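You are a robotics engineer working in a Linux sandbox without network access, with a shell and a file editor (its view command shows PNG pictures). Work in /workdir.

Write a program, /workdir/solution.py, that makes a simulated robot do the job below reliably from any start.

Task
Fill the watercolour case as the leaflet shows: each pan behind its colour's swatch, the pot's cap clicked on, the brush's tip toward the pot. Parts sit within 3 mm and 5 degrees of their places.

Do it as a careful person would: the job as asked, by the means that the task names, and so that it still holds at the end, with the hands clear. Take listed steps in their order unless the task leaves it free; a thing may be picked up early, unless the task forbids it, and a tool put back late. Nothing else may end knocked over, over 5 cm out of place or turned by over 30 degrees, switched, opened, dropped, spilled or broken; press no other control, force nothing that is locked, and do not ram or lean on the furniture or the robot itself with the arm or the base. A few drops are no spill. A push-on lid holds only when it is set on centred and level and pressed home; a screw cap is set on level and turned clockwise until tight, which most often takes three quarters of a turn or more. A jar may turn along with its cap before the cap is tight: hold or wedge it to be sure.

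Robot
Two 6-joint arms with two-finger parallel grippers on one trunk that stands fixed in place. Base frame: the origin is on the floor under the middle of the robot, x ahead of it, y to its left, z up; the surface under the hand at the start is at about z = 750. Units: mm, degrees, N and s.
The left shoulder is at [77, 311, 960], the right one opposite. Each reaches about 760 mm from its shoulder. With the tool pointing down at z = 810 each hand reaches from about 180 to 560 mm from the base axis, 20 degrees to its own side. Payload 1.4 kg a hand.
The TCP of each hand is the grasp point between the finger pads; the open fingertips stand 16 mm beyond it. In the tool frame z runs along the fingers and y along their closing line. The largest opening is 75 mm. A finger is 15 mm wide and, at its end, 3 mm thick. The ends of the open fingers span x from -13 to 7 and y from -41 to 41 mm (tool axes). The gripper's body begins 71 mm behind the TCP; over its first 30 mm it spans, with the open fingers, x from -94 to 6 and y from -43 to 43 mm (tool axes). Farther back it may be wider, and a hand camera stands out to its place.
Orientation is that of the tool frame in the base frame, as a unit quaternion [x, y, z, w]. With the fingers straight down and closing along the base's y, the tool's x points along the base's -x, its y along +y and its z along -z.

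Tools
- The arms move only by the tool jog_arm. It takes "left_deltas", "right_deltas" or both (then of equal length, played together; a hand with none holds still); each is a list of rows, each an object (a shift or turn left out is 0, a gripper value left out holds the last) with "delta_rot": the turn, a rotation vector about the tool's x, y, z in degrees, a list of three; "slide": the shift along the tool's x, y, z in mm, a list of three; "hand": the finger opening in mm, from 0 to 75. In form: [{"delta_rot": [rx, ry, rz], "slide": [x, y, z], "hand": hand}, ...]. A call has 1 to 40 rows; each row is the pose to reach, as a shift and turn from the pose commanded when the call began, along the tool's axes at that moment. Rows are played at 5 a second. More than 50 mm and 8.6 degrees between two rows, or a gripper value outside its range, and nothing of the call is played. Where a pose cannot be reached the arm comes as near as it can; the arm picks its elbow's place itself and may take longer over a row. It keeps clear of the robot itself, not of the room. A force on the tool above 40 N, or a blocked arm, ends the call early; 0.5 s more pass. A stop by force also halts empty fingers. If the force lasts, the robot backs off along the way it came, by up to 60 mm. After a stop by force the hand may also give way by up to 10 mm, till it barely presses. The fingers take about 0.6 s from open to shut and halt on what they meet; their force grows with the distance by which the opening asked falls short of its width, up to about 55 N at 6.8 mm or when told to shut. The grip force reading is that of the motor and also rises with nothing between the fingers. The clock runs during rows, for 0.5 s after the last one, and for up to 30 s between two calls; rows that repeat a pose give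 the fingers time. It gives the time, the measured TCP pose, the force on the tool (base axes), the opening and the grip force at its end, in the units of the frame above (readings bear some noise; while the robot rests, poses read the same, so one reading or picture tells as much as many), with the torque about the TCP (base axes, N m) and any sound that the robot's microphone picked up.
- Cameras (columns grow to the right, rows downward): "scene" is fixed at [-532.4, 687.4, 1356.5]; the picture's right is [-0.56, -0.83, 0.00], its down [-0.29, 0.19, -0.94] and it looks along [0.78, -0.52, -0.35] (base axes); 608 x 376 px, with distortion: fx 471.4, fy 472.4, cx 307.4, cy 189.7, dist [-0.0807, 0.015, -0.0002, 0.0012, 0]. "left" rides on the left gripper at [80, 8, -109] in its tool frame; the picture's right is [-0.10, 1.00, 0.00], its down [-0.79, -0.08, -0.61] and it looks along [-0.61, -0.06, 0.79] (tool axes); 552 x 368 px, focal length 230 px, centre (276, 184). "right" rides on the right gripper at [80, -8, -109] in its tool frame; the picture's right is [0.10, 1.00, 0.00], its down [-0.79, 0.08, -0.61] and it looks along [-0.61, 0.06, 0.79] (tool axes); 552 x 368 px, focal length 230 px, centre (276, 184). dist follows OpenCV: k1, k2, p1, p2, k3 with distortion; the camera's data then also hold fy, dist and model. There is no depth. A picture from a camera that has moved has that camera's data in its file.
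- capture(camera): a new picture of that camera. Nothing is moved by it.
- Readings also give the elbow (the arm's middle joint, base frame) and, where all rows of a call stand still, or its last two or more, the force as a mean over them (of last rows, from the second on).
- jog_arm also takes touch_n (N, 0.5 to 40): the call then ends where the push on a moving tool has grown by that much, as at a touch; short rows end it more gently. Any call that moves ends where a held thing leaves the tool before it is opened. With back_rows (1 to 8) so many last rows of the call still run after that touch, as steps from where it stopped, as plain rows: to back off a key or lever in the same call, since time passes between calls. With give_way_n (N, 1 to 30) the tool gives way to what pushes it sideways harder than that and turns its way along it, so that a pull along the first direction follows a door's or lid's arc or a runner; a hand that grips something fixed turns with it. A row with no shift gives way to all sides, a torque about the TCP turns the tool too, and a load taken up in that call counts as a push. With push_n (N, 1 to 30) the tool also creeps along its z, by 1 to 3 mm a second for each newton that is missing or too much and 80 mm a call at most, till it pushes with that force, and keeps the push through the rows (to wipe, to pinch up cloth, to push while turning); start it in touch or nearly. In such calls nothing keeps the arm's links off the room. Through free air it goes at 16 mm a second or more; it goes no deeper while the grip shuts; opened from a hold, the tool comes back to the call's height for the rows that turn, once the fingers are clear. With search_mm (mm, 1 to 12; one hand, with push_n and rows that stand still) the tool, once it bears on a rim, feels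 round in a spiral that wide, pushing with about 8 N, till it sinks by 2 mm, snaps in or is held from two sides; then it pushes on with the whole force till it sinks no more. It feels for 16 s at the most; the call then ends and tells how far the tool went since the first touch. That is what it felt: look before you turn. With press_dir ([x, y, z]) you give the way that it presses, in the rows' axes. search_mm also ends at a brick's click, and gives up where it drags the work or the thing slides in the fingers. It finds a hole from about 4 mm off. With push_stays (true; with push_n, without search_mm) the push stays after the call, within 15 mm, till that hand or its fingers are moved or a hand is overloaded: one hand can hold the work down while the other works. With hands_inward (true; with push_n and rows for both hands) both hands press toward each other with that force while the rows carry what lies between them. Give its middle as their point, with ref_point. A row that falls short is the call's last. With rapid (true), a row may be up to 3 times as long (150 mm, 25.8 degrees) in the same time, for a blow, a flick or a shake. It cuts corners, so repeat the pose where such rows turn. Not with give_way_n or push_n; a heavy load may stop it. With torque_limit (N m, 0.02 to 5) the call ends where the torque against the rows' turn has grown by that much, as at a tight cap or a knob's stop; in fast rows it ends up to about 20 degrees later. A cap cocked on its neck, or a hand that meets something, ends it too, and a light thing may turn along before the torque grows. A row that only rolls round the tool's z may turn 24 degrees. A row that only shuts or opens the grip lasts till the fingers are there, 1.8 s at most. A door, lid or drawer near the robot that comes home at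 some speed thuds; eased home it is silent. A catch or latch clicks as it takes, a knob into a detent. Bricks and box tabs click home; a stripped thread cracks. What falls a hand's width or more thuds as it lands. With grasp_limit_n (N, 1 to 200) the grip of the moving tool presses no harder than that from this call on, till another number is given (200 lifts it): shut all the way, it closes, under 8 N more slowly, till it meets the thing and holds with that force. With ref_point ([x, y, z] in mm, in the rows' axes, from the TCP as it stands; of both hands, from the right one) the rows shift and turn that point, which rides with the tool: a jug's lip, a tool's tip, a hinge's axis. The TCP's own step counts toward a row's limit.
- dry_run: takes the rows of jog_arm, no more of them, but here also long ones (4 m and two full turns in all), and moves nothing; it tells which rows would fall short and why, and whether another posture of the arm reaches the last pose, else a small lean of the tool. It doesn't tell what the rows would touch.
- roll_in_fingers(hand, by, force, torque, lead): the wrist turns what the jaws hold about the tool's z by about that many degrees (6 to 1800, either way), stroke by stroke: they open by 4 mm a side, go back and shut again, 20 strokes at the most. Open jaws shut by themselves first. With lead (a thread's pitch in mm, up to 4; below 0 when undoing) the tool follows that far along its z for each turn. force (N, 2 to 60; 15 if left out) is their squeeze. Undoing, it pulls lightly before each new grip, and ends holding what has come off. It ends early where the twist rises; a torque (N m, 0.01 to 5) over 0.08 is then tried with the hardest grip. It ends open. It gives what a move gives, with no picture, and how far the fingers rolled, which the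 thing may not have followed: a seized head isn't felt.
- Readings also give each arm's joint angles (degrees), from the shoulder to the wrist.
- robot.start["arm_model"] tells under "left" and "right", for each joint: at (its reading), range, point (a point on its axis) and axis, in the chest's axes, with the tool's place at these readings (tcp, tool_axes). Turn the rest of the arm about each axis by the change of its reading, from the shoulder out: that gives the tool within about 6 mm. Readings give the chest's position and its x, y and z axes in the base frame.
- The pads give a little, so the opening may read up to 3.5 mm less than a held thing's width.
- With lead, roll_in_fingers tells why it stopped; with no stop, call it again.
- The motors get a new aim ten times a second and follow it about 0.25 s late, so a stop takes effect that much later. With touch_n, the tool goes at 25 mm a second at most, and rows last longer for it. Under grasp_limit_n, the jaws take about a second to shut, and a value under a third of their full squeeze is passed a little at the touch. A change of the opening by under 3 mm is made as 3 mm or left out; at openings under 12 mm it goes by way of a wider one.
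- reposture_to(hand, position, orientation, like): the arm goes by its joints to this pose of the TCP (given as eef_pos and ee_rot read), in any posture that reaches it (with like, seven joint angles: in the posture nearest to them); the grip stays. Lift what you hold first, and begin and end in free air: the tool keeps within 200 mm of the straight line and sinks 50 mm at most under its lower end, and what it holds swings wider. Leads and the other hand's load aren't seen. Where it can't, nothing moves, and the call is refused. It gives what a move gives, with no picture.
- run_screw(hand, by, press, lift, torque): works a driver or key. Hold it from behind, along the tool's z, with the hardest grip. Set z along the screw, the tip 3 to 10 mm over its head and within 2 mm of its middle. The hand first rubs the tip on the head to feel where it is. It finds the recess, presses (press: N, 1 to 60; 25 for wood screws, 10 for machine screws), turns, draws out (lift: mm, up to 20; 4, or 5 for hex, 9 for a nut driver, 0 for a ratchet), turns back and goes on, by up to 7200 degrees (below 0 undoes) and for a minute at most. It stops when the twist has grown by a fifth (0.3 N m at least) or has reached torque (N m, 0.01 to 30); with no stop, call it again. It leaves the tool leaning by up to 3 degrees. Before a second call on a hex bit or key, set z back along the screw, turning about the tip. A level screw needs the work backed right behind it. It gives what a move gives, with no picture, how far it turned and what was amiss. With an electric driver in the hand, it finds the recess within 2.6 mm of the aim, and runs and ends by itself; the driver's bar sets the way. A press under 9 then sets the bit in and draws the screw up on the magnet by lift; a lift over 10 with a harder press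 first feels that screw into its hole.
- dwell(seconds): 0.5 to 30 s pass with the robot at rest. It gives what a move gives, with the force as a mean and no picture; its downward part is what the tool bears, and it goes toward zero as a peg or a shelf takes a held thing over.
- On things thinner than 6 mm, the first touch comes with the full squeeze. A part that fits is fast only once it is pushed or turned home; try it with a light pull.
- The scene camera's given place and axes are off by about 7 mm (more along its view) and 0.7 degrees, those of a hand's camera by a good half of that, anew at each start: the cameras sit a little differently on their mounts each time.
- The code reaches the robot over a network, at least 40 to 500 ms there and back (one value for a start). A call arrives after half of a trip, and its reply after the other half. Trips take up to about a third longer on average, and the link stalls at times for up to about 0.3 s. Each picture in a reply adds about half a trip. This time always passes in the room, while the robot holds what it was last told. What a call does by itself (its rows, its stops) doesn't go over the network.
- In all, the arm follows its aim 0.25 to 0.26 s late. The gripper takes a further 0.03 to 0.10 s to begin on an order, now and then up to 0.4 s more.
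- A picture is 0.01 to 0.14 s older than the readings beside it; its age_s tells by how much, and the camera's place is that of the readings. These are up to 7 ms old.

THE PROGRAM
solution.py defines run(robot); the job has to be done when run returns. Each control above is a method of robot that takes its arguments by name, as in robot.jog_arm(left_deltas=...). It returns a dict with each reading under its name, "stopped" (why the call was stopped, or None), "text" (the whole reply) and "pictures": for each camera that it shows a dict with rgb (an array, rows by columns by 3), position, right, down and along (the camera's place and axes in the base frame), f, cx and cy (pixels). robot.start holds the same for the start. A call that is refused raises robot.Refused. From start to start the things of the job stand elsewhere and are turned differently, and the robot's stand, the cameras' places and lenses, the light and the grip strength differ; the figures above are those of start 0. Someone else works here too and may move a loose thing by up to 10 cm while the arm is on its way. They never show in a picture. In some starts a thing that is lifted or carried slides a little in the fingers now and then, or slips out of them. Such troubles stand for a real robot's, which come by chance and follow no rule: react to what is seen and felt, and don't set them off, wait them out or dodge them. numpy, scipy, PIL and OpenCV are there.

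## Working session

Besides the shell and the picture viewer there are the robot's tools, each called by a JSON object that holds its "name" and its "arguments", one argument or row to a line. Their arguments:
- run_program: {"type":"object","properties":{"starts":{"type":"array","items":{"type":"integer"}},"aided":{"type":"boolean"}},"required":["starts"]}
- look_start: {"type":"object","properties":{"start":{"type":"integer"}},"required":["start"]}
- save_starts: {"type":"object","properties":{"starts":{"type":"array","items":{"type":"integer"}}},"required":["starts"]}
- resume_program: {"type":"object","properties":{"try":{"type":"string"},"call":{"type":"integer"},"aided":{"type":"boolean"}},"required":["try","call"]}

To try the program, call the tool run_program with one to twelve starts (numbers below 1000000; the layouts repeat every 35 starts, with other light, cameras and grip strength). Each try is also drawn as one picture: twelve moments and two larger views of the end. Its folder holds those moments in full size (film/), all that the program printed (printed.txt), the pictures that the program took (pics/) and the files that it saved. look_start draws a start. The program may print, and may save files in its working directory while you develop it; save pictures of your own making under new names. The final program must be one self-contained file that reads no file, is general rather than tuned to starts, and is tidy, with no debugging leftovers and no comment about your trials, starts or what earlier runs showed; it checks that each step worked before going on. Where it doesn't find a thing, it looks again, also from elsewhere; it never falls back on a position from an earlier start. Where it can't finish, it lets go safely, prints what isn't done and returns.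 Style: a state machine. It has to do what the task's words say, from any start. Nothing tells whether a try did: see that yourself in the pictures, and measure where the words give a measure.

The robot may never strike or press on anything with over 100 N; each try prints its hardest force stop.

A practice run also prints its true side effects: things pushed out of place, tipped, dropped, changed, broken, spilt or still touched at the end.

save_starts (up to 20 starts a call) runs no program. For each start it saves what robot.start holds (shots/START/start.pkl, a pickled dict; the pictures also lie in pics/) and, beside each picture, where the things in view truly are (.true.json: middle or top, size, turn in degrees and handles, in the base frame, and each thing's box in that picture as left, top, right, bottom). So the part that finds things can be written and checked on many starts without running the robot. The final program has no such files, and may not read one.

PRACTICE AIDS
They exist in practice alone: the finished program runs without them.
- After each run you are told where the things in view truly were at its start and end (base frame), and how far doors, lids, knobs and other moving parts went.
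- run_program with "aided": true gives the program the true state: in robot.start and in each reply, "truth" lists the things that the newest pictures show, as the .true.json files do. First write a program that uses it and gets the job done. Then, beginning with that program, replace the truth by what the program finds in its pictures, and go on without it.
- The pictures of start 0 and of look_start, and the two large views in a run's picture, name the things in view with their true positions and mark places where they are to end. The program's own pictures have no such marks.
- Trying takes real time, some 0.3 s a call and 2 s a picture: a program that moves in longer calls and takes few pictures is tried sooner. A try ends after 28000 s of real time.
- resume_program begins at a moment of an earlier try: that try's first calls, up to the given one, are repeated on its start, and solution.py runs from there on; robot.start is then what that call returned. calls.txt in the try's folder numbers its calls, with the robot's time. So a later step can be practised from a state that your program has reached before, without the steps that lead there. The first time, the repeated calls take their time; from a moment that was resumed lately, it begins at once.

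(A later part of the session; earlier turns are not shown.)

```bash
cd /workdir && ls && wc -l src/* && cat build.sh s.sh v.sh
```

```text
__pycache__
ba0.py
build.sh
case1.py
crop.py
e1.py
e2.py
e3.py
ed.py
explib.py
fing0.py
fing1.py
kerr.py
kfit.py
kin.py
lib.py
mont.py
pic.py
pics
replay.py
runs
s.sh
shots
show.py
solution.py
src
src_v1
src_v2
src_v3
start0
tmp
v.sh
vis0.py
vis1.py
  129 src/a_geometry.py
  219 src/b_vision.py
  506 src/c_models.py
  193 src/d_arm.py
  318 src/e_world.py
  509 src/f_job.py
  123 src/z_dev.py
 1997 total
#!/bin/sh
# build.sh final | build.sh 'OPT.update(...)'
cd /workdir
cat src/a_geometry.py src/b_vision.py src/c_models.py src/d_arm.py src/e_world.py src/f_job.py > solution.py
if [ "$1" != final ]; then cat src/z_dev.py >> solution.py; echo "$1" >> solution.py; fi
python -m py_compile solution.py
#!/bin/sh
# s.sh RUN : anomalies only
for d in runs/$1*; do echo "#### $d"; grep -n "^ ! \|^[a-z_]*: \|SITS NOT\|FAILED\|SEARCH\|^no way\|Traceback\|Error" $d/log.txt | grep -v "heard: snap'\]" | cut -c1-190 | sed 's/; the commanded pose is now the measured one//'; done
#!/bin/sh
# v.sh RUN : the log without the routine lines
grep "^ ! \|^[a-z_]*: \|SITS NOT\|FAILED\|^== [PSR][LEI][ATCE]\|^no way\|Traceback\|Error\|reloc.* t[0-9][0-9]\|sits" runs/$1*/log.txt | grep -v "^== PICK" | cut -c1-${W:-170} | sed 's/; the commanded pose is now the measured one//'
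```

```bash
cd /workdir && cat src/a_geometry.py src/b_vision.py
```

```text
"""Fills the watercolour case: twelve pans, the water pot, its cap and the brush.

The hand cameras do all the measuring. Each arm is calibrated against the case
as it works, and every part is steered into its place by sight.

Units are mm and degrees; poses are 4 x 4 matrices. The case's frame lies in the
middle of its floor, x away from the robot, y to the left.
"""
import enum
import functools
import itertools
from collections import Counter, namedtuple

import cv2
import numpy as np
from scipy.ndimage import gaussian_filter1d
from scipy.optimize import least_squares, linear_sum_assignment
from scipy.spatial import ConvexHull
from scipy.spatial.transform import Rotation

RAD = np.pi / 180
X, Y, Z = np.eye(3)


# ---------------------------------------------------------------- geometry

def unit(v):
    v = np.asarray(v, float)
    return v / (np.linalg.norm(v, axis=-1, keepdims=True) + 1e-12)


def rotation(vector):
    return cv2.Rodrigues(np.asarray(vector, float) * RAD)[0]


def pose(position=(0, 0, 0), axes=np.eye(3)):
    T = np.eye(4)
    T[:3, :3], T[:3, 3] = axes, position
    return T


def turn(vector):
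    return pose(axes=rotation(vector))


def inverse(T):
    return np.linalg.inv(T)


def apply(T, points):
    return np.asarray(points, float) @ T[:3, :3].T + T[:3, 3]


def twist(x):
    """The pose of a shift x[:3] and a rotation vector x[3:]."""
    return pose(x[:3], rotation(x[3:]))


def untwist(T):
    return np.r_[T[:3, 3], Rotation.from_matrix(T[:3, :3]).as_rotvec() / RAD]


def gap(A, B):
    """The shift and turn from A to B, along the world's axes."""
    return untwist(pose(B[:3, 3] - A[:3, 3], B[:3, :3] @ A[:3, :3].T))


def nudged(T, x):
    """The pose whose `gap` from T is x."""
    return pose(T[:3, 3] + x[:3], rotation(x[3:]) @ T[:3, :3])


def distance(A, B):
    return np.linalg.norm(A[:3, 3] - B[:3, 3])


def raised(T, height):
    return pose(Z * height) @ T


def heading(T):
    return np.arctan2(T[1, 0], T[0, 0]) / RAD


def tilt(T):
    return np.arccos(np.clip(T[2, 2], -1, 1)) / RAD


def levelled(T, height=None):
    x, y, z = T[:3, 3]
    return pose((x, y, z if height is None else height), rotation(Z * heading(T)))


def leaning(pitch):
    """Tool axes with the camera toward -x and the fingers pitched toward +x."""
    return turn(Y * (180 - pitch))


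class Solid:
    """A convex body, which hides things and is kept clear of."""

    def __init__(self, corners, spacing=6):
        self.corners = np.asarray(corners, float)
        hull = ConvexHull(self.corners)
        planes = np.unique(hull.equations.round(5), axis=0)
        self.normals, self.offsets = planes[:, :3], planes[:, 3]
        links = {pair for face in hull.simplices for pair in itertools.combinations(sorted(face), 2)}
        ends = [self.corners[list(pair)] for pair in links]
        self.skin = np.vstack([np.linspace(a, b, 2 + int(np.linalg.norm(b - a) / spacing)) for a, b in ends])

    def clearance(self, points):
        return (points @ self.normals.T + self.offsets).max(axis=1)

    def hides(self, eye, points, margin):
        rays = points - eye
        rate = rays @ self.normals.T + 1e-9
        crossing = (margin - self.normals @ eye - self.offsets) / rate
        enter = np.where(rate < 0, crossing, 0).max(axis=1)
        leave = np.where(rate > 0, crossing, 1).min(axis=1)
        return (enter < leave) & (enter < 1 - (2 + 2 * margin) / np.linalg.norm(rays, axis=1))


def box(xs, ys, zs, spacing=6):
    return Solid(list(itertools.product(xs, ys, zs)), spacing)


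def drum(radius, height, x=0, y=0):
    angles = np.arange(0, 360, 30) * RAD
    return Solid([(x + radius * np.cos(a), y + radius * np.sin(a), z) for a in angles for z in (0, height)], 15)


# ---------------------------------------------------------------- edges in pictures

BRIGHTER, DARKER, ANY = (1, 1, 1), (-1, -1, -1), (0, 0, 0)
Fit = namedtuple("Fit", "pose quality support score")


def edge(points, along, outward, change, weight=1.0, sure=True, rim=0.0, play=0.15):
    """Rows of edge samples. `change` is how the colour goes on crossing outward, `rim` the width of a
    thin bright band that begins there, `play` how far the true edge may be from the model's.
    `sure` samples always show, so they tell how good a fit is."""
    rows = np.empty((len(points), 16))
    rows[:, 0:3], rows[:, 3:6], rows[:, 6:9] = points, along, outward
    rows[:, 9:12], rows[:, 12:16] = unit(change), (weight, sure, rim, play)
    return rows


def line(a, b, count, outward, *look, **options):
    a, b = np.asarray(a, float), np.asarray(b, float)
    shares = (np.arange(count)[:, None] + 0.5) / count
    return edge(a + shares * (b - a), unit(b - a), outward, *look, **options)


def rectangle(centre, half_x, half_y, spacing, *look, **options):
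    sides = []
    for out, along, depth, half in ((X, Y, half_x, half_y - 1.5), (Y, X, half_y, half_x - 1.5)):
        for sign in (1, -1):
            middle = np.asarray(centre) + sign * depth * out
            count = max(2, round(2 * half / spacing))
            sides.append(line(middle - half * along, middle + half * along, count, sign * out, *look, **options))
    return np.vstack(sides)


def circle(centre, radius, *look, facing=None, outward=None, count=40, **options):
    """A level circle, or the half of it that faces a direction."""
    angles = np.arange(count) * 2 * np.pi / count
    radial = np.c_[np.cos(angles), np.sin(angles), np.zeros(count)]
    if facing is not None:
        radial = radial[radial @ unit(facing * (X + Y)) > 0.15]
    return edge(np.asarray(centre) + radius * radial, np.cross(Z, radial),
                radial if outward is None else outward, *look, **options)


def flanks(eye, lower, upper, count, *look, **options):
    """The two outlines of a round body along z, between two (radius, z) rings."""
    (r0, z0), (r1, z1) = lower, upper
    away = max(np.hypot(*eye[:2]), r0 + r1)
    swing = np.arccos(np.clip((r0 + (r1 - r0) * (eye[2] - z0) / (z1 - z0)) / away, -0.9, 0.9))
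    angles = np.arctan2(eye[1], eye[0]) + np.array([swing, -swing])
    radial = np.c_[np.cos(angles), np.sin(angles), np.zeros(2)]
    return np.vstack([line(r0 * d + z0 * Z, r1 * d + z1 * Z, count, d, *look, **options) for d in radial])


def evened(edges, eye):
    """Samples that crowd together in the picture count for less."""
    spacing = np.linalg.norm(np.cross(edges[:, 3:6], unit(edges[:, :3] - eye)), axis=1, keepdims=True)
    return np.c_[edges[:, :12], edges[:, 12:14] * spacing ** 0.75, edges[:, 14:]]


def moved(T, edges):
    R = T[:3, :3].T
    return np.c_[apply(T, edges[:, :3]), edges[:, 3:6] @ R, edges[:, 6:9] @ R, edges[:, 9:]]


class View:
    """A hand camera's picture, with the poses of the camera and the tool."""

    def __init__(self, picture, cast, tool, mount, opening):
        self.image = cv2.GaussianBlur((picture["rgb"] / cast).astype(np.float32), (0, 0), 0.6)
        self.focal = picture["f"]
        self.centre = np.array([picture["cx"], picture["cy"]]) - 0.5
        self.tool, self.mount, self.opening = tool, mount, opening
        self.anchored = False

    @property
    def camera(self):
        return self.tool @ self.mount

    def hand(self):
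        return [(self.tool @ T, solid) for T, solid in hand_solids(self.opening)]

    def pixels(self, local):
        return self.focal * local[..., :2] / np.maximum(local[..., 2:], 5) + self.centre

    def project(self, points):
        return self.pixels(apply(inverse(self.camera), points))

    def rays(self, pixels):
        return unit(np.c_[(pixels - self.centre) / self.focal, np.ones(len(pixels))]) @ self.camera[:3, :3].T

    def on_plane(self, pixels, height):
        rays, eye = self.rays(pixels), self.camera[:3, 3]
        return eye + rays * (height - eye[2]) / np.minimum(rays[:, 2:], -0.05)

    def shows(self, points, screens, margin=0.8):
        """Which points lie in the picture and behind none of the screens."""
        seen = (np.abs(self.project(points) - self.centre) < self.centre - 4).all(axis=1)
        for T, solid in screens:
            back = inverse(T)
            seen[seen] = ~solid.hides(apply(back, self.camera[:3, 3]), apply(back, points[seen]), margin)
        return seen

    def sample(self, pixels):
        return cv2.remap(self.image, pixels.astype(np.float32), None, cv2.INTER_LINEAR,
                         borderMode=cv2.BORDER_REPLICATE)

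    def grain(self):
        """The direction across the edge at each pixel, as the cosine and sine of twice its angle."""
        slope = (cv2.Sobel(self.image, -1, 1, 0) + 1j * cv2.Sobel(self.image, -1, 0, 1)) / 8
        field = np.square(slope).sum(axis=2) / (np.square(np.abs(slope)).sum(axis=2) + 12)
        return cv2.GaussianBlur(np.dstack([field.real, field.imag]).astype(np.float32), (0, 0), 1.2)

    def profiles(self, edges, steps):
        """For each edge sample: its pixel, its normal in the picture, the pixels to a mm along that,
        and how much the colour changes in the expected way at each step along it."""
        spots = self.project(edges[:, :3])
        along = unit(self.project(edges[:, :3] + 0.1 * edges[:, 3:6]) - spots)
        normals = along[:, ::-1] * (-1, 1)
        scale = 10 * ((self.project(edges[:, :3] + 0.1 * edges[:, 6:9]) - spots) * normals).sum(axis=1)
        normals *= np.where(scale < 0, -1, 1)[:, None]
        track = spots[:, None] + steps[:, None] * normals[:, None]
        rise = sum(self.sample(track + k * along[:, None] + normals[:, None] / 2)
                   - self.sample(track + k * along[:, None] - normals[:, None] / 2) for k in (-1, 0, 1)) / 3
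        change = edges[:, 9:12]
        return spots, normals, np.abs(scale), np.where(
            change.any(axis=1)[:, None], np.einsum("nsc,nc->ns", rise, change), np.linalg.norm(rise, axis=2))

    def vote(self, edges, reach):
        """Like `match`, but with one shift in the picture for all samples."""
        spots, normals, _, rise = self.profiles(edges, np.arange(-reach, reach + 1.0))
        gain = np.sqrt(np.clip(gaussian_filter1d(rise, 1), 0, 60)) * edges[:, 12:13]
        shifts = np.array([shift for shift in itertools.product(range(-reach, reach + 1), repeat=2)
                           if np.hypot(*shift) <= reach])
        scores = np.take_along_axis(gain, np.round(normals @ shifts.T).astype(int) + reach, axis=1).sum(axis=0)
        best = (scores * (1 - 0.1 * np.hypot(*shifts.T) / reach)).argmax()
        return normals, spots + shifts[best], np.full(len(edges), 20)

    def match(self, edges, reach):
        """For each edge sample: its normal in the picture, the best edge along it, and its strength."""
        steps = np.arange(-reach - 0.5, reach + 5.5, 0.5)
        spots, normals, scale, rise = self.profiles(edges, steps)
        before, here, after, steps = rise[:, :-2], rise[:, 1:-1], rise[:, 2:], steps[1:-1]
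        peaks = (here >= before) & (here > after) & (here > 6) & (steps <= reach)
        scores = peaks * np.sqrt(np.abs(here)) * np.exp(-0.5 * (steps / reach) ** 2)
        best = np.arange(len(edges)), scores.argmax(axis=1)
        a, b, c = before[best], here[best], after[best]
        offsets = steps[best[1]] + np.clip(0.25 * (a - c) / np.minimum(a - 2 * b + c, -1e-6), -1, 1)
        strength = b * peaks[best]

        # Blur pushes a thin rim's two edges apart, the weaker one the farther.
        widths, beyond = edges[:, 14:15] * scale[:, None], steps - offsets[:, None]
        fall = np.maximum(-here, 0) * ((widths > 0) & (beyond > 0) & (beyond < widths + 3.5))
        excess = (fall ** 3 * (beyond - widths)).sum(axis=1) / ((fall ** 3).sum(axis=1) + 1e-6)
        excess = np.minimum(excess, np.maximum(3 - widths[:, 0], 0.3))
        offsets += excess * fall.max(axis=1) / (fall.max(axis=1) + strength + 1e-6)
        return normals, spots + offsets[:, None] * normals, strength


def fit(views, edges_from, guess, slack, search=0, reaches=(4, 3, 2, 2), pivot=None, screens=View.hand):
    """The pose near `guess` at which a model's edges lie on those in the pictures.

    `slack` holds the standard deviations about the guess, along and about the axes of `pivot` (the
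    guess's own, if none is given). The model is first sought as a whole, within `search` pixels."""
    pivot = guess if pivot is None else pivot
    stiffness = np.diag(1 / np.square(np.asarray(slack, float)))
    T, models = guess, []
    for view in views:
        edges = edges_from(view, apply(inverse(T), view.camera[:3, 3]))
        seen = view.shows(apply(T, edges[:, :3]), screens(view))
        if seen.sum() > 5:
            models.append((view, edges[seen], edges[:, 13].sum()))
    if not models:
        return Fit(guess, 0.0, 0.0, 0.0)
    for find, reach in [(View.vote, search)] * (search > 0) + [(View.match, reach) for reach in reaches]:
        matches = [find(view, moved(T, edges), reach) for view, edges, _ in models]
        scale = np.clip(reach / 4, 0.4, 2)
        for _ in range(3):
            offset = untwist(inverse(pivot) @ T @ inverse(guess) @ pivot)
            normal, pull, agreeing, score = stiffness.copy(), stiffness @ offset, 0, 0
            for (view, edges, _), (normals, targets, strength) in zip(models, matches):
                points, to_camera = apply(inverse(pivot) @ T, edges[:, :3]), inverse(view.camera) @ pivot
                local = apply(to_camera, points)
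                errors = ((view.pixels(local) - targets) * normals).sum(axis=1)
                depth = np.maximum(local[:, 2:], 5)
                slope = np.c_[normals, -(normals * local[:, :2]).sum(axis=1) / depth[:, 0]] * view.focal / depth
                slope = slope @ to_camera[:3, :3]
                slope = np.c_[slope, np.cross(points, slope) * RAD]
                play = edges[:, 15] * view.focal / depth[:, 0]
                weights = edges[:, 12] ** 2 * np.minimum(strength / 20, 1) / (scale ** 2 + play ** 2 + errors ** 2) / 4
                normal += slope.T @ (slope * weights[:, None])
                pull += slope.T @ (errors * weights)
                agreeing += edges[(strength > 0) & (np.abs(errors) < np.hypot(0.7, play)), 13].sum()
                score += edges[:, 12] @ (np.minimum(strength / 20, 1) / (1 + errors ** 2 / (0.5 + play ** 2)))
            T = pivot @ twist(-np.linalg.solve(normal, pull)) @ inverse(pivot) @ T
    in_sight = sum(edges[:, 13].sum() for _, edges, _ in models)
    return Fit(twist(untwist(T)), agreeing / max(in_sight, 1), agreeing / max(count for _, _, count in models),
               score / sum(edges[:, 12].sum() for _, edges, _ in models))


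def scan(views, edges_from, poses, reach):
    """The poses, each shifted level by up to `reach` to where its edges run with the pictures' grain, best first."""
    steps, found = np.arange(-reach, reach, 3.0), []
    shifts = np.array(list(itertools.product(steps, steps, [0])))
    for T in poses:
        scores = np.zeros(len(shifts))
        for view in views:
            edges = moved(T, edges_from(view, apply(inverse(T), view.camera[:3, 3])))[::2]
            pixels = view.project(edges[:, :3] + shifts[:, None]).astype(np.float32)
            x, y = view.profiles(edges, np.zeros(1))[1].T
            scores += np.einsum("snc,cn,n->s", cv2.remap(view.grain, pixels, None, cv2.INTER_NEAREST),
                                [x * x - y * y, 2 * x * y], edges[:, 12] / edges[:, 12].sum())
        found.append((scores.max(), pose(shifts[scores.argmax()]) @ T))
    return [T for _, T in sorted(found, key=lambda option: -option[0])]


def best_fit(results):
    return max(results, key=lambda result: result.score)
```

```bash
cd /workdir && cat src/c_models.py
```

```text
# ---------------------------------------------------------------- the hand

FINGERTIP = np.array([1.3, 0, 15.5])      # middle of the fingers' ends, in the tool's frame
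FINGER_BACK = ((2.75, 15.5), (5.16, 1.5), (7.86, -12.5), (12.2, -22.5), (20.5, -42.5))   # (thickness, z)
FINGER_FLARE = ((-3.4, 15.7), (-23.4, -3.1), (-43.4, -27.0), (-58.4, -43.6))             # (x, z)
FINGER_FRONT = 6.1


def finger_face(z):
    return 0.05 * (15.5 - z) - 0.29


def finger_solids(side):
    sections = [[(FINGER_FRONT, finger_face(z), z), (FINGER_FRONT, back, z),
                 (flare, finger_face(z), z), (flare, finger_face(z) + 3, z)]
                for z, back, flare in ((15.5, 2.75, -3.4), (-12.5, 7.9, -31.3), (-44, 21, -58.4), (-62, 21, -58.4))]
    return [Solid(np.array(a + b) * (1, side, 1), spacing)
            for a, b, spacing in zip(sections, sections[1:], (4, 8, 12))]


FINGERS = {side: finger_solids(side) for side in (1, -1)}
PALM = box((-94, 6), (-44, 44), (-101, -62), 12)
CAMERA_BODY = box((55, 105), (-30, 30), (-135, -95), 12)


def hand_solids(opening):
    fingers = [(pose(Y * side * opening / 2), solid) for side in (1, -1) for solid in FINGERS[side]]
    return fingers + [(np.eye(4), PALM)]


def hand_points(opening):
    return np.vstack([apply(T, solid.skin) for T, solid in hand_solids(opening)] + [CAMERA_BODY.skin])


def finger_edges(view, eye):
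    edges, opening = [], view.opening
    for side in (1, -1):
        back = [(FINGER_FRONT, side * (opening / 2 + t), z) for t, z in FINGER_BACK]
        flare = [(x, side * (opening / 2 + finger_face(z)), z) for x, z in FINGER_FLARE]
        edges += [line(a, b, 6, side * Y, BRIGHTER) for a, b in zip(back, back[1:])]
        edges += [line(a, b, 6, -side * Y, BRIGHTER) for a, b in zip(flare, flare[1:])]
        end = np.array(back[0]) - side * Y * 1.4
        edges.append(line(end - 0.4 * Y, end + 0.4 * Y, 3, Z, BRIGHTER))
    return np.vstack(edges)


def camera_mount(side):
    along = unit((-0.6095, -0.0598 * side, 0.7905))
    down = unit(np.cross(along, (-0.0977 * side, 0.9952, 0)))
    return pose((80, 8 * side, -108.8), np.transpose([np.cross(down, along), down, along]))


# ---------------------------------------------------------------- the case

MAT, TABLE = -8.6, -18.6                  # heights in the case's frame
PAINTS = {                                # in the leaflet's order: back row, then front row, from the left
    "yellow": (238, 226, 70), "beige": (214, 188, 138), "orange": (240, 142, 62), "red": (220, 55, 52),
    "pink": (238, 130, 190), "purple": (122, 58, 165), "blue": (75, 100, 205), "teal": (70, 188, 188),
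    "green": (98, 166, 72), "brown": (128, 84, 66), "grey": (135, 146, 160), "black": (55, 55, 58)}
SWATCHES = {name: np.array([-7.7 if i < 6 else -77.6, 113.08 - 32.06 * (i % 6), 0]) for i, name in enumerate(PAINTS)}
SWATCH_HUES = {"yellow": (56, 9, 0.35), "red": (0, 10, 0.5), "pink": (328, 16, 0.2), "purple": (278, 20, 0.3),
               "blue": (228, 16, 0.3), "teal": (178, 22, 0.25), "green": (103, 25, 0.25)}   # hue, spread, saturation
POCKET_FROM_SWATCH = X * 31.65
RING = np.array([25.7, -101.2, 0])
BRUSH_SEAT = np.array([70, -8.5, 17.4])
MAT_FRONT = -125
GROUND = [box((MAT_FRONT, 300), (-500, 500), (TABLE, MAT), 1000),
          box((-600, 600), (-900, 900), (TABLE - 50, TABLE), 1000)]
WHITE, WOOD = np.array([225, 225, 220]), np.array([185, 135, 85])
CASE_X, CASE_Y, FRAME_WIDTH, FRAME_TOP = 91.95, 140.1, 5.7, 5.55
SWATCH_EDGES = np.vstack([rectangle(SWATCHES[name], 5.22, 12.9, 3.5, WHITE - paint) for name, paint in PAINTS.items()])
CASE_FLOOR = box((-CASE_X, CASE_X), (-CASE_Y, CASE_Y), (MAT, 0), 100)
CASE_FRAME = (
    [box((s * CASE_X, s * (CASE_X - FRAME_WIDTH)), (-CASE_Y, CASE_Y), (0, FRAME_TOP), 100) for s in (1, -1)]
    + [box((-CASE_X, CASE_X), (s * CASE_Y, s * (CASE_Y - FRAME_WIDTH)), (0, FRAME_TOP), 100) for s in (1, -1)])
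CASE_FITTINGS = (
    [box((x - 24, x + 24), (-65, 131), (0, 5), 100) for x in (24, -46)]
    + [drum(24.1, 10, *RING[:2]), drum(27, 8, -44, -102)]
    + [box((58, 82), (y - 3, y + 3), (0, 22)) for y in (49, -41)]
    + [box((62, 78), (y - 2, y + 2), (0, 21)) for y in (89, -106)])


def case_edges(eye):
    edges = [SWATCH_EDGES, circle(RING + 10 * Z, 24.1, DARKER, weight=0.6, sure=False)]
    for out, depth, half in ((X, CASE_X, CASE_Y), (-X, CASE_X, CASE_Y), (Y, CASE_Y, CASE_X), (-Y, CASE_Y, CASE_X)):
        inner, along = depth - FRAME_WIDTH, np.cross(Z, out) * (half - 8)
        shade = (-1, -0.8, -0.5)
        strips = [(depth, FRAME_TOP, -Z, shade) if eye @ out > depth else (depth, FRAME_TOP, out, (-1, 0, 1))]
        if eye @ out < inner:
            strips += [(inner, 0, -out, BRIGHTER), (inner, FRAME_TOP, -Z, shade)]
        else:
            strips += [(inner, FRAME_TOP, -out, WHITE - WOOD)]
        for reach, height, outward, change in strips:
            middle = reach * out + height * Z
            edges.append(line(middle - along, middle + along, 30, outward, change, 0.4))
    return np.vstack(edges)


def colour_cast(view, case):
    """The tint that the case's white floor has in a picture."""
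    grid = apply(case, list(itertools.product(np.linspace(-80, 80, 17), np.linspace(-130, 130, 27), [0])))
    colours = view.sample(view.project(grid[view.shows(grid, view.hand())])[None])[0] + 1
    return np.median(colours / colours.mean(axis=1, keepdims=True), axis=0)


def swatch_spots(view):
    """Names and pixels of the patches that have a swatch's hue."""
    hue, saturation, value = cv2.split(cv2.cvtColor(view.image / 255, cv2.COLOR_RGB2HSV))
    spots = []
    for name, (middle, spread, least) in SWATCH_HUES.items():
        mask = (np.abs((hue - middle + 180) % 360 - 180) < spread) & (saturation > least) & (value > 0.2)
        _, _, stats, centres = cv2.connectedComponentsWithStats(mask.astype(np.uint8))
        steep = view.rays(centres[1:])[:, 2] < -0.35 if len(centres) > 1 else []
        patches = sorted((k + 1 for k in np.flatnonzero(steep)), key=lambda k: -stats[k, 4])
        spots += [(name, centres[k]) for k in patches[:5] if stats[k, 4] >= 10]
    return spots


def guess_case(view):
    """A rough pose of the case from the pattern of its swatches, or None."""
    spots = swatch_spots(view)
    if len(spots) < 4:
        return None
    names, pixels = np.array([s[0] for s in spots]), np.array([s[1] for s in spots])
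    model = np.array([SWATCHES[name] for name in names])
    rays = view.rays(pixels)
    seen, printed = (rays[:, :2] / -rays[:, 2:]) @ (1, 1j), model[:, :2] @ (1, 1j)
    best, most = None, 2.8
    for a, b in itertools.combinations(range(len(spots)), 2):
        scale = (printed[a] - printed[b]) / (seen[a] - seen[b] + 1e-9)
        if 40 < abs(scale) < 450:
            misses = np.abs(printed[a] + scale * (seen - seen[a]) - printed)
            score = sum(max(0, 1 - misses[names == name].min() / 25) for name in set(names))
            if score > most:
                best, most = (scale, printed[a] - scale * seen[a], misses), score
    if best is None:
        return None
    scale, foot, misses = best
    used = [k for k in range(len(spots)) if misses[k] < 25 and misses[k] == misses[names == names[k]].min()]
    eye = pose(view.camera[:3, 3])
    first = turn(-Z * np.angle(scale) / RAD) @ pose((-foot.real, -foot.imag, -abs(scale)))

    def errors(x):
        return np.r_[(view.project(apply(eye @ twist(x) @ first, model[used])) - pixels[used]).ravel(), x[3:5] / 3]

    return eye @ twist(least_squares(errors, np.zeros(6), loss="cauchy", f_scale=2, max_nfev=40).x) @ first


# ---------------------------------------------------------------- the parts

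Grip = namedtuple("Grip", "pose width cost")
PITCHES = (6, 12, 18, 24, 29, 34)
TUMBLED_TILT = 35


def grip_at(point, width, pitch, yaw=0, cost=0):
    """A way to hold a part: the tool's pose in its frame, with the fingers' ends at `point`."""
    return Grip(pose(point) @ turn(Z * yaw) @ leaning(pitch) @ pose(-FINGERTIP), width, cost + pitch / 10)


def flat_regions(view):
    smooth = cv2.GaussianBlur(view.image, (0, 0), 0.7)
    slope = np.sqrt((cv2.Sobel(smooth, -1, 1, 0) ** 2 + cv2.Sobel(smooth, -1, 0, 1) ** 2).sum(axis=2)) / 8
    return [slope < limit for limit in (3, 6, 12)]


class Shape:
    """A kind of part: how it looks, and how it can be held. One that has tumbled is turned upright
    by taking it with a turning grip and setting it down in a turning pose, the first that will do."""
    lies_at, least_quality = (0,), 0.88
    plays = (14, 8, 3)                            # how much wider than the part the fingers may open
    most_heel_down = 31
    turning_axes = ()                             # yaw, width and depth of the turning grips

    def seeds(self, outline):
        """The poses that the part may have, given the outline of its face."""
        return [outline]

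    def looks_right(self, view, T):
        """Whether the colours within the part's outline are its own."""
        return True

    def right_way_up(self, view, T):
        """The pose that a closer look gives a part whose outline is the same either way up."""
        return T

    def turning_grips(self):
        return [Grip(pose(self.middle) @ turn(Z * yaw) @ leaning(pitch) @ pose(depth * Z - FINGERTIP), width, 0)
                for yaw, width, depth in self.turning_axes for pitch in range(0, 360, 8)]

    def turning_poses(self):
        return []

    def at_rest(self, T):
        return T


class Pan(Shape):
    """Origin in the middle of its bottom, x along its length."""
    width, height, face = 27, 18, 18
    lengths, widths = (29, 46), (17, 32)
    rim, squeeze = 5, 20
    symmetries, spin = [np.eye(4), turn(Z * 180)], np.zeros(3)
    turning_axes = ((90, 40, 2), (0, 27, 2))
    solid = box((-20, 20), (-13.5, 13.5), (0, 18))
    middle, half, overturned = Z * 9, np.array([20, 13.6, 9]), pose(Z * 18) @ turn(X * 180)
    paint, rim_level = np.array([18.85, 12.35, 0]), 17.4
    regions = staticmethod(flat_regions)

    def __init__(self, colour):
        self.off_paint = WHITE - colour

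    def top_edges(self, eye, spacing=1.5, play=0.15):
        """The paint stands a little proud of the white rim, and hides its far side from a low eye."""
        edges = []
        for out in (X, Y, -X, -Y):
            depth, along = self.paint @ abs(out), np.cross(Z, out) * (self.paint - 1.5)
            behind = (depth - eye @ out) / max(eye[2] - self.face, 1)
            rim = 1.15 - max(behind, 0) * (self.face - self.rim_level)
            middle = depth * out + Z * (self.face if behind > 0 else self.rim_level)
            edges.append(line(middle - along, middle + along, round(2 * np.linalg.norm(along) / spacing), out,
                              self.off_paint if rim > 0.6 else ANY, rim=max(rim, 0), play=play))
        return np.vstack(edges)

    def edges(self, view, eye):
        edges, facing = [self.top_edges(eye)], lambda out: eye @ out > self.half @ abs(out)
        for out in filter(facing, (X, Y, -X, -Y)):
            middle, across = self.half * out, np.cross(Z, out)
            along = across * (self.half - 2)
            edges.append(line(middle - along, middle + along, 12, -Z, ANY, 0.7, sure=False))
            for side in (across, -across):
                if not facing(side):
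                    corner = middle + self.half * side
                    edges.append(line(corner + 2 * Z, corner + 16 * Z, 12, side, ANY, sure=False))
        return np.vstack(edges)

    def tumbled_edges(self, view, eye):
        paint_shows = eye[2] > self.face + 0.5 * np.hypot(*eye[:2])
        return self.edges(view, eye) if paint_shows else self.contour(view, eye)

    def contour(self, view, eye):
        edges = []
        for near, far in itertools.permutations((X, Y, Z, -X, -Y, -Z), 2):
            over_near, over_far = ((eye - self.middle) @ out - self.half @ abs(out) for out in (near, far))
            if near @ far == 0 and over_near > max(over_far, 0):
                middle, along = self.middle + self.half * (near + far), np.cross(near, far) * (self.half - 2)
                edges.append(line(middle - along, middle + along, 12, far, ANY, play=0.5))
        return np.vstack(edges)

    def faces(self):
        """The corners of each kind of face, clockwise as seen from outside."""
        corners = np.array([(1, 1, 1), (1, -1, 1), (-1, -1, 1), (-1, 1, 1)])
        faces = [np.roll(corners, shift, axis=1) * self.half + self.middle for shift in range(3)]
        faces = [corners * self.paint + Z * self.face] + faces[1:] + [apply(self.overturned, face) for face in faces]
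        return [np.roll(face, first, axis=0) for face in faces for first in (0, 1)]

    def grips(self):
        return ([grip_at(Z * 11.8, self.width, pitch) for pitch in PITCHES]
                + [grip_at(Z * 8, 40, pitch, 90, cost=2) for pitch in PITCHES + (40,)])

    def turning_poses(self):
        """From these a pan tips onto its bottom, its side, its end or its paint."""
        rolls = [X * 30, Y * 35, X * 0, X * 42, Y * 50, X * 105, X * 114, X * 90, Y * 90, X * 180]
        return [turn(Z * 90 * (roll[1] == 0)) @ turn(sign * roll) for roll in rolls for sign in (1, -1)]

    def at_rest(self, T):
        """The pose into which a pan tips that is set down on an edge."""
        down = -T[2, :3]
        axis = np.abs(down / self.half).argmax()
        pivot = apply(T, self.middle + self.half * np.sign(down.round(1)))
        tipping = Rotation.align_vectors([-Z], [T[:3, axis] * np.sign(down[axis])])[0]
        return pose(pivot, tipping.as_matrix()) @ pose(-pivot) @ T


class Round(Shape):
    """A hollow part that is round about its z axis. `profile` holds the (radius, z) of its corners."""
    symmetries, spin = [turn(Z * yaw) for yaw in range(0, 360, 15)], Z
    plays = (14, 7)

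    def contour(self, view, eye):
        (_, bottom), *_, (_, top) = self.profile
        edges = [circle(Z * z, radius, ANY, facing=None if z == bottom > eye[2] or z == top < eye[2] else eye, play=0.4)
                 for radius, z in self.profile]
        edges += [flanks(eye, (radius, low + 1), (radius, high - 1), round((high - low) / 2.5), ANY, play=0.4)
                  for (_, low), (radius, high) in zip(self.profile, self.profile[1:])]
        if unit(eye - self.mouth[0, 2] * Z)[2] * np.sign(self.mouth[0, 2] - self.middle[2]) > 0.15:
            edges.append(self.mouth)
        return evened(np.vstack(edges), eye)

    tumbled_edges = contour

    def side_colours(self, view, T):
        """The colours on the side that faces the camera, in rows along the axis."""
        (radius, high), eye = self.profile[1], apply(inverse(T), view.camera[:3, 3])
        angles = np.arctan2(eye[1], eye[0]) + np.linspace(-0.8, 0.8, 9)
        grid = [[((radius - 2) * np.cos(a), (radius - 2) * np.sin(a), z) for z in np.linspace(0.35, 0.9, 9) * high]
                for a in angles]
        return view.sample(view.project(apply(T, grid))) + 1

    def rests(self, tilts):
        """Ways in which the part may stand, or lie at those tilts, with its middle over the origin."""
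        turns = [turn(Z * yaw) @ turn(Y * angle) for yaw in range(0, 360, 20) for angle in tilts]
        poses = [T @ pose(-self.middle) for T in [np.eye(4), turn(Y * 180)] + turns]
        return [raised(T, -underside(self, T)) for T in poses]

    def turning_poses(self):
        return [turn(Y * sign * angle) for angle in self.turning_tilts for sign in (1, -1)]


class Pot(Round):
    """Origin in the middle of its bottom."""
    width, height, face = 40, 43, 43
    lengths, widths = (25, 42), (22, 38)
    rim, squeeze = 10, 25
    solid, middle = drum(20, 43), Z * 21
    profile, mouth = ((20, 0.9), (20, 36.2), (17.4, 43)), circle(Z * 43, 15.6, BRIGHTER, rim=1.8)
    turning_axes, turning_tilts = ((0, 40, 7),), (0, 14, 26, 90, 108, 120)

    def regions(self, view):
        grey = view.image.mean(axis=2)
        closed = cv2.morphologyEx(grey, cv2.MORPH_CLOSE, np.ones((51, 51), np.uint8))
        return [grey < share * closed for share in (0.45, 0.65)]

    def edges(self, view, eye):
        edges = np.vstack([circle(Z * 43, 15.6, BRIGHTER, count=72, rim=1.8),
                           circle(Z * 36.2, 20, DARKER, facing=eye, outward=Z, count=56, weight=0.8, sure=False),
                           circle(Z * 0.9, 20, DARKER, facing=eye, outward=-Z, weight=0.7, sure=False),
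                           flanks(eye, (20, 3), (20, 35), 14, ANY, sure=False)])
        return evened(edges, eye)

    def looks_right(self, view, T):
        """The bright metal mirrors its surroundings in streaks along its axis."""
        colours = self.side_colours(view, T)
        return np.median(np.abs(np.diff(colours, axis=1)).max(axis=(1, 2)) / colours.mean(axis=(1, 2))) < 0.12

    def grips(self):
        return [grip_at(Z * 24, self.width, pitch) for pitch in PITCHES + (40,)]


class Cap(Round):
    """Origin in the middle of its open underside."""
    width, height, face = 43, 14, 9
    lengths, widths = (40, 85), (36, 52)
    rim, squeeze = 7, 30
    solid, middle, overturned = drum(21.5, 14), Z * 7, pose(Z * 14) @ turn(X * 180)
    profile, mouth = ((21.2, 0), (21.2, 13)), circle(Z * 0, 17.8, BRIGHTER, play=0.4)
    turning_axes, turning_tilts, most_heel_down = ((0, 43, 2),), (0, 25, 45, 90, 95), 44
    off_blue = (1, 0.3, -0.9)

    def regions(self, view):
        red, _, blue = cv2.split(view.image)
        return [blue > share * red + 8 for share in (1.15, 1.5)]

    def edges(self, view, eye):
        top = circle(Z * 14, 19.8, self.off_blue, count=72)
        below_chamfer = circle(Z * 12.5, 21.2, self.off_blue, count=72)
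        outward = (eye - below_chamfer[:, :3]) * below_chamfer[:, 6:9]
        side_shows, chamfer_shows = outward.sum(axis=1) > 0, outward.sum(axis=1) + eye[2] - 12.5 > 0
        foot = circle(Z * 0, 21.2, self.off_blue, facing=eye, count=72)
        faint = circle(Z * 0, 21.2, ANY, facing=eye, count=72, weight=0.5, sure=False)
        before_pot = foot[:, 6:9] @ unit(eye * (X + Y)) > 0.6
        return np.vstack([top[~chamfer_shows], below_chamfer[chamfer_shows & ~side_shows],
                          foot[~before_pot], faint[before_pot],
                          flanks(eye, (21.2, 1), (21.2, 12), 5, self.off_blue)])

    def looks_right(self, view, T):
        red, _, blue = cv2.split(self.side_colours(view, T))
        return (blue > 1.15 * red + 4).mean() > 0.7

    def right_way_up(self, view, T):
        """The hollow side shows a dark ring inside its edge."""
        if abs(90 - tilt(T)) < 90 - TUMBLED_TILT:
            return T
        upright = T if tilt(T) < 90 else T @ self.overturned
        rings = [circle(Z * self.height, radius, ANY)[:, :3] for radius in (15.5, 16.8, 12, 18.8)]
        light = view.sample(view.project(apply(upright, rings))).sum(axis=2) + 1
        hollow = np.median(light[:2].min(axis=0) / light[2:].max(axis=0)) < 0.72
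        return upright @ self.overturned if hollow else upright

    def grips(self):
        return [grip_at(Z * (2.5 + 4.8 * np.sin(pitch * RAD)), self.width, pitch) for pitch in PITCHES + (40,)]


class Brush(Shape):
    """Origin in the middle of its axis, x toward its tip."""
    width, height, face = 10, 5, 0
    lengths, widths = (110, 160), (7, 28)
    rim, lies_at, squeeze, least_quality = 10, (5.6, 18), 40, 0.7
    stands = [box((x - 3, x + 3), (-12, 12), (-18, 4.5)) for x in (-57.5, 32.5)]
    symmetries, spin = [turn(X * roll) for roll in range(-56, 57, 8)], X
    solid = box((-93.5, 93.5), (-5, 5), (-5, 5))
    off_red = (-0.6, 1, -0.3)
    lying = turn(Y * 90)

    def regions(self, view):
        red, green, blue = cv2.split(view.image)
        return [(0.6 * red + 0.3 * blue - green > least) & (red > blue) for least in (0, 15)]

    def edges(self, view, eye):
        eye = apply(inverse(self.lying), eye)
        return moved(self.lying, np.vstack([
            flanks(eye, (3.05, -93), (4.87, -68), 6, self.off_red, play=0.4),
            flanks(eye, (4.87, -68), (4.87, 39), 22, self.off_red, 0.7, play=0.4),
            flanks(eye, (6.1, 69), (5.3, 77), 2, BRIGHTER, play=0.3),
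            flanks(eye, (5.3, 77), (3.7, 85), 3, BRIGHTER, play=0.3),
            flanks(eye, (3.7, 85), (0.5, 93), 2, BRIGHTER, play=0.3),
            circle(Z * -93.5, 3, self.off_red, facing=eye * np.sign(eye[2] + 93.5), outward=-Z, count=16),
            circle(Z * 41, 5, self.off_red, facing=eye, outward=Z, count=20),
            circle(Z * 63, 5, DARKER, facing=eye, outward=Z, count=20)]))

    tumbled_edges = edges

    def seeds(self, outline):
        return [outline @ turn(Z * yaw) @ pose(X * 26) for yaw in (0, 180)]

    def grips(self):
        """With the best of them the camera sees both ends of the brush."""
        return [grip_at((x, 0, -4), self.width, pitch, yaw, cost=abs(x + 19) / 30 + yaw / 360 - pitch / 20)
                for x in (-70, -33, -19, -5, 12) for pitch in (4, 14, 24, 30) for yaw in (0, 180)]


PANS = {name: Pan(colour) for name, colour in PAINTS.items()}
PAN, POT, CAP, BRUSH = Pan(np.zeros(3)), Pot(), Cap(), Brush()


def alike(shape, T, other):
    """Of the poses in which a part looks as it does at T, the one that is turned least from another."""
    T = max((T @ S for S in shape.symmetries), key=lambda T: np.trace(T[:3, :3].T @ other[:3, :3]))
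    return T @ turn(untwist(inverse(T) @ other)[3:] * shape.spin)


def locate(views, shape, guess, slack, search=0, **options):
    """Fits a part. The brush's long edges hold it only sideways, so it is tried at several points along them."""
    starts = [guess @ pose(X * slide) for slide in ((0, 2, -2, 4, -4) if shape is BRUSH else (0,))]
    result = best_fit(fit(views, shape.edges, T, slack, reach, **options) for T in starts for reach in {0, search})
    return result._replace(pose=alike(shape, result.pose, guess))


def departure(shape, T, other):
    """How the corners of a part at T are shifted from those of the part at another pose."""
    return apply(alike(shape, T, other), shape.solid.corners) - apply(other, shape.solid.corners)


def likelier(shape, level, askew, margin):
    """Of a level fit and a free one, the free one only if it is clearly better and stands clearly higher."""
    rise = departure(shape, askew.pose, level.pose)[:, 2].max()
    return askew if rise > 3.5 and askew.score > level.score + margin else level


def underside(shape, T):
    return apply(T, shape.solid.corners)[:, 2].min()


def patches(view, shape):
    """The outlines, in pixels, of the patches in a picture that might be a face of the shape."""
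    halo = np.array([(1, 0), (-1, 0), (0, 1), (0, -1)]) * (1.5 if isinstance(shape, Pan) else 0.3)
    for mask in shape.regions(view):
        contours, family = cv2.findContours(mask.astype(np.uint8), cv2.RETR_CCOMP, cv2.CHAIN_APPROX_NONE)
        for k, contour in enumerate(contours):
            if family[0, k, 3] < 0 and 30 < len(contour) < 900:
                hull = cv2.convexHull((cv2.convexHull(contour) + halo).reshape(-1, 2).astype(np.float32))[:, 0]
                if (cv2.contourArea(contour) > 0.6 * cv2.contourArea(cv2.convexHull(contour))
                        and view.rays(hull)[:, 2].max() < -0.25):
                    yield hull


def outlines(view, shape, height):
    """Poses of the patches in a picture that are about as large as the shape's face at that height."""
    found = []
    for pixels in patches(view, shape):
        (x, y), (a, b), angle = cv2.minAreaRect(view.on_plane(pixels, height)[:, :2].astype(np.float32))
        T = pose((x, y, height - shape.face), rotation(Z * (angle if a > b else angle + 90)))
        if (shape.lengths[0] < max(a, b) < shape.lengths[1] and shape.widths[0] < min(a, b) < shape.widths[1]
                and all(distance(T, other) > 2.5 for other in found)):
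            found.append(T)
    return found


def corner_rays(view):
    """The rays to the corners of each four-cornered patch in a picture, clockwise."""
    rays = []
    for hull in patches(view, PAN):
        quad = cv2.approxPolyN(hull, 4).reshape(-1, 2).astype(np.float32)
        area = cv2.contourArea(quad, oriented=True)
        if len(quad) == 4 and cv2.contourArea(hull) > 0.85 * abs(area):
            rays.append(view.rays(quad if area > 0 else quad[::-1]))
    return np.reshape(rays, (-1, 4, 3))


def tumbled_poses(first, second):
    """Poses of a pan at which one of its faces would lie on a patch that two pictures show."""
    def sides(corners):
        return np.linalg.norm(corners - np.roll(corners, 1, axis=-2), axis=-1)

    ours, theirs = corner_rays(first)[:, None], corner_rays(second)
    theirs = np.concatenate([np.roll(theirs, k, axis=1) for k in range(4)])
    eye, base, across = first.camera[:3, 3], gap(first.camera, second.camera)[:3], np.cross(ours, theirs)
    ranges = (np.cross(base, theirs) * across).sum(axis=-1) / (np.square(across).sum(axis=-1) + 1e-9)
    quads = (eye + ours * ranges[..., None])[(np.abs(unit(across) @ base) < 4).all(axis=-1)]
    for face in PAN.faces():
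        for quad in quads[(np.abs(sides(quads) - sides(face)) < 6).all(axis=-1)]:
            axes, miss = Rotation.align_vectors(quad - quad.mean(axis=0), face - face.mean(axis=0))
            if miss < 8:
                yield pose(quad.mean(axis=0), axes.as_matrix()) @ pose(-face.mean(axis=0))
```

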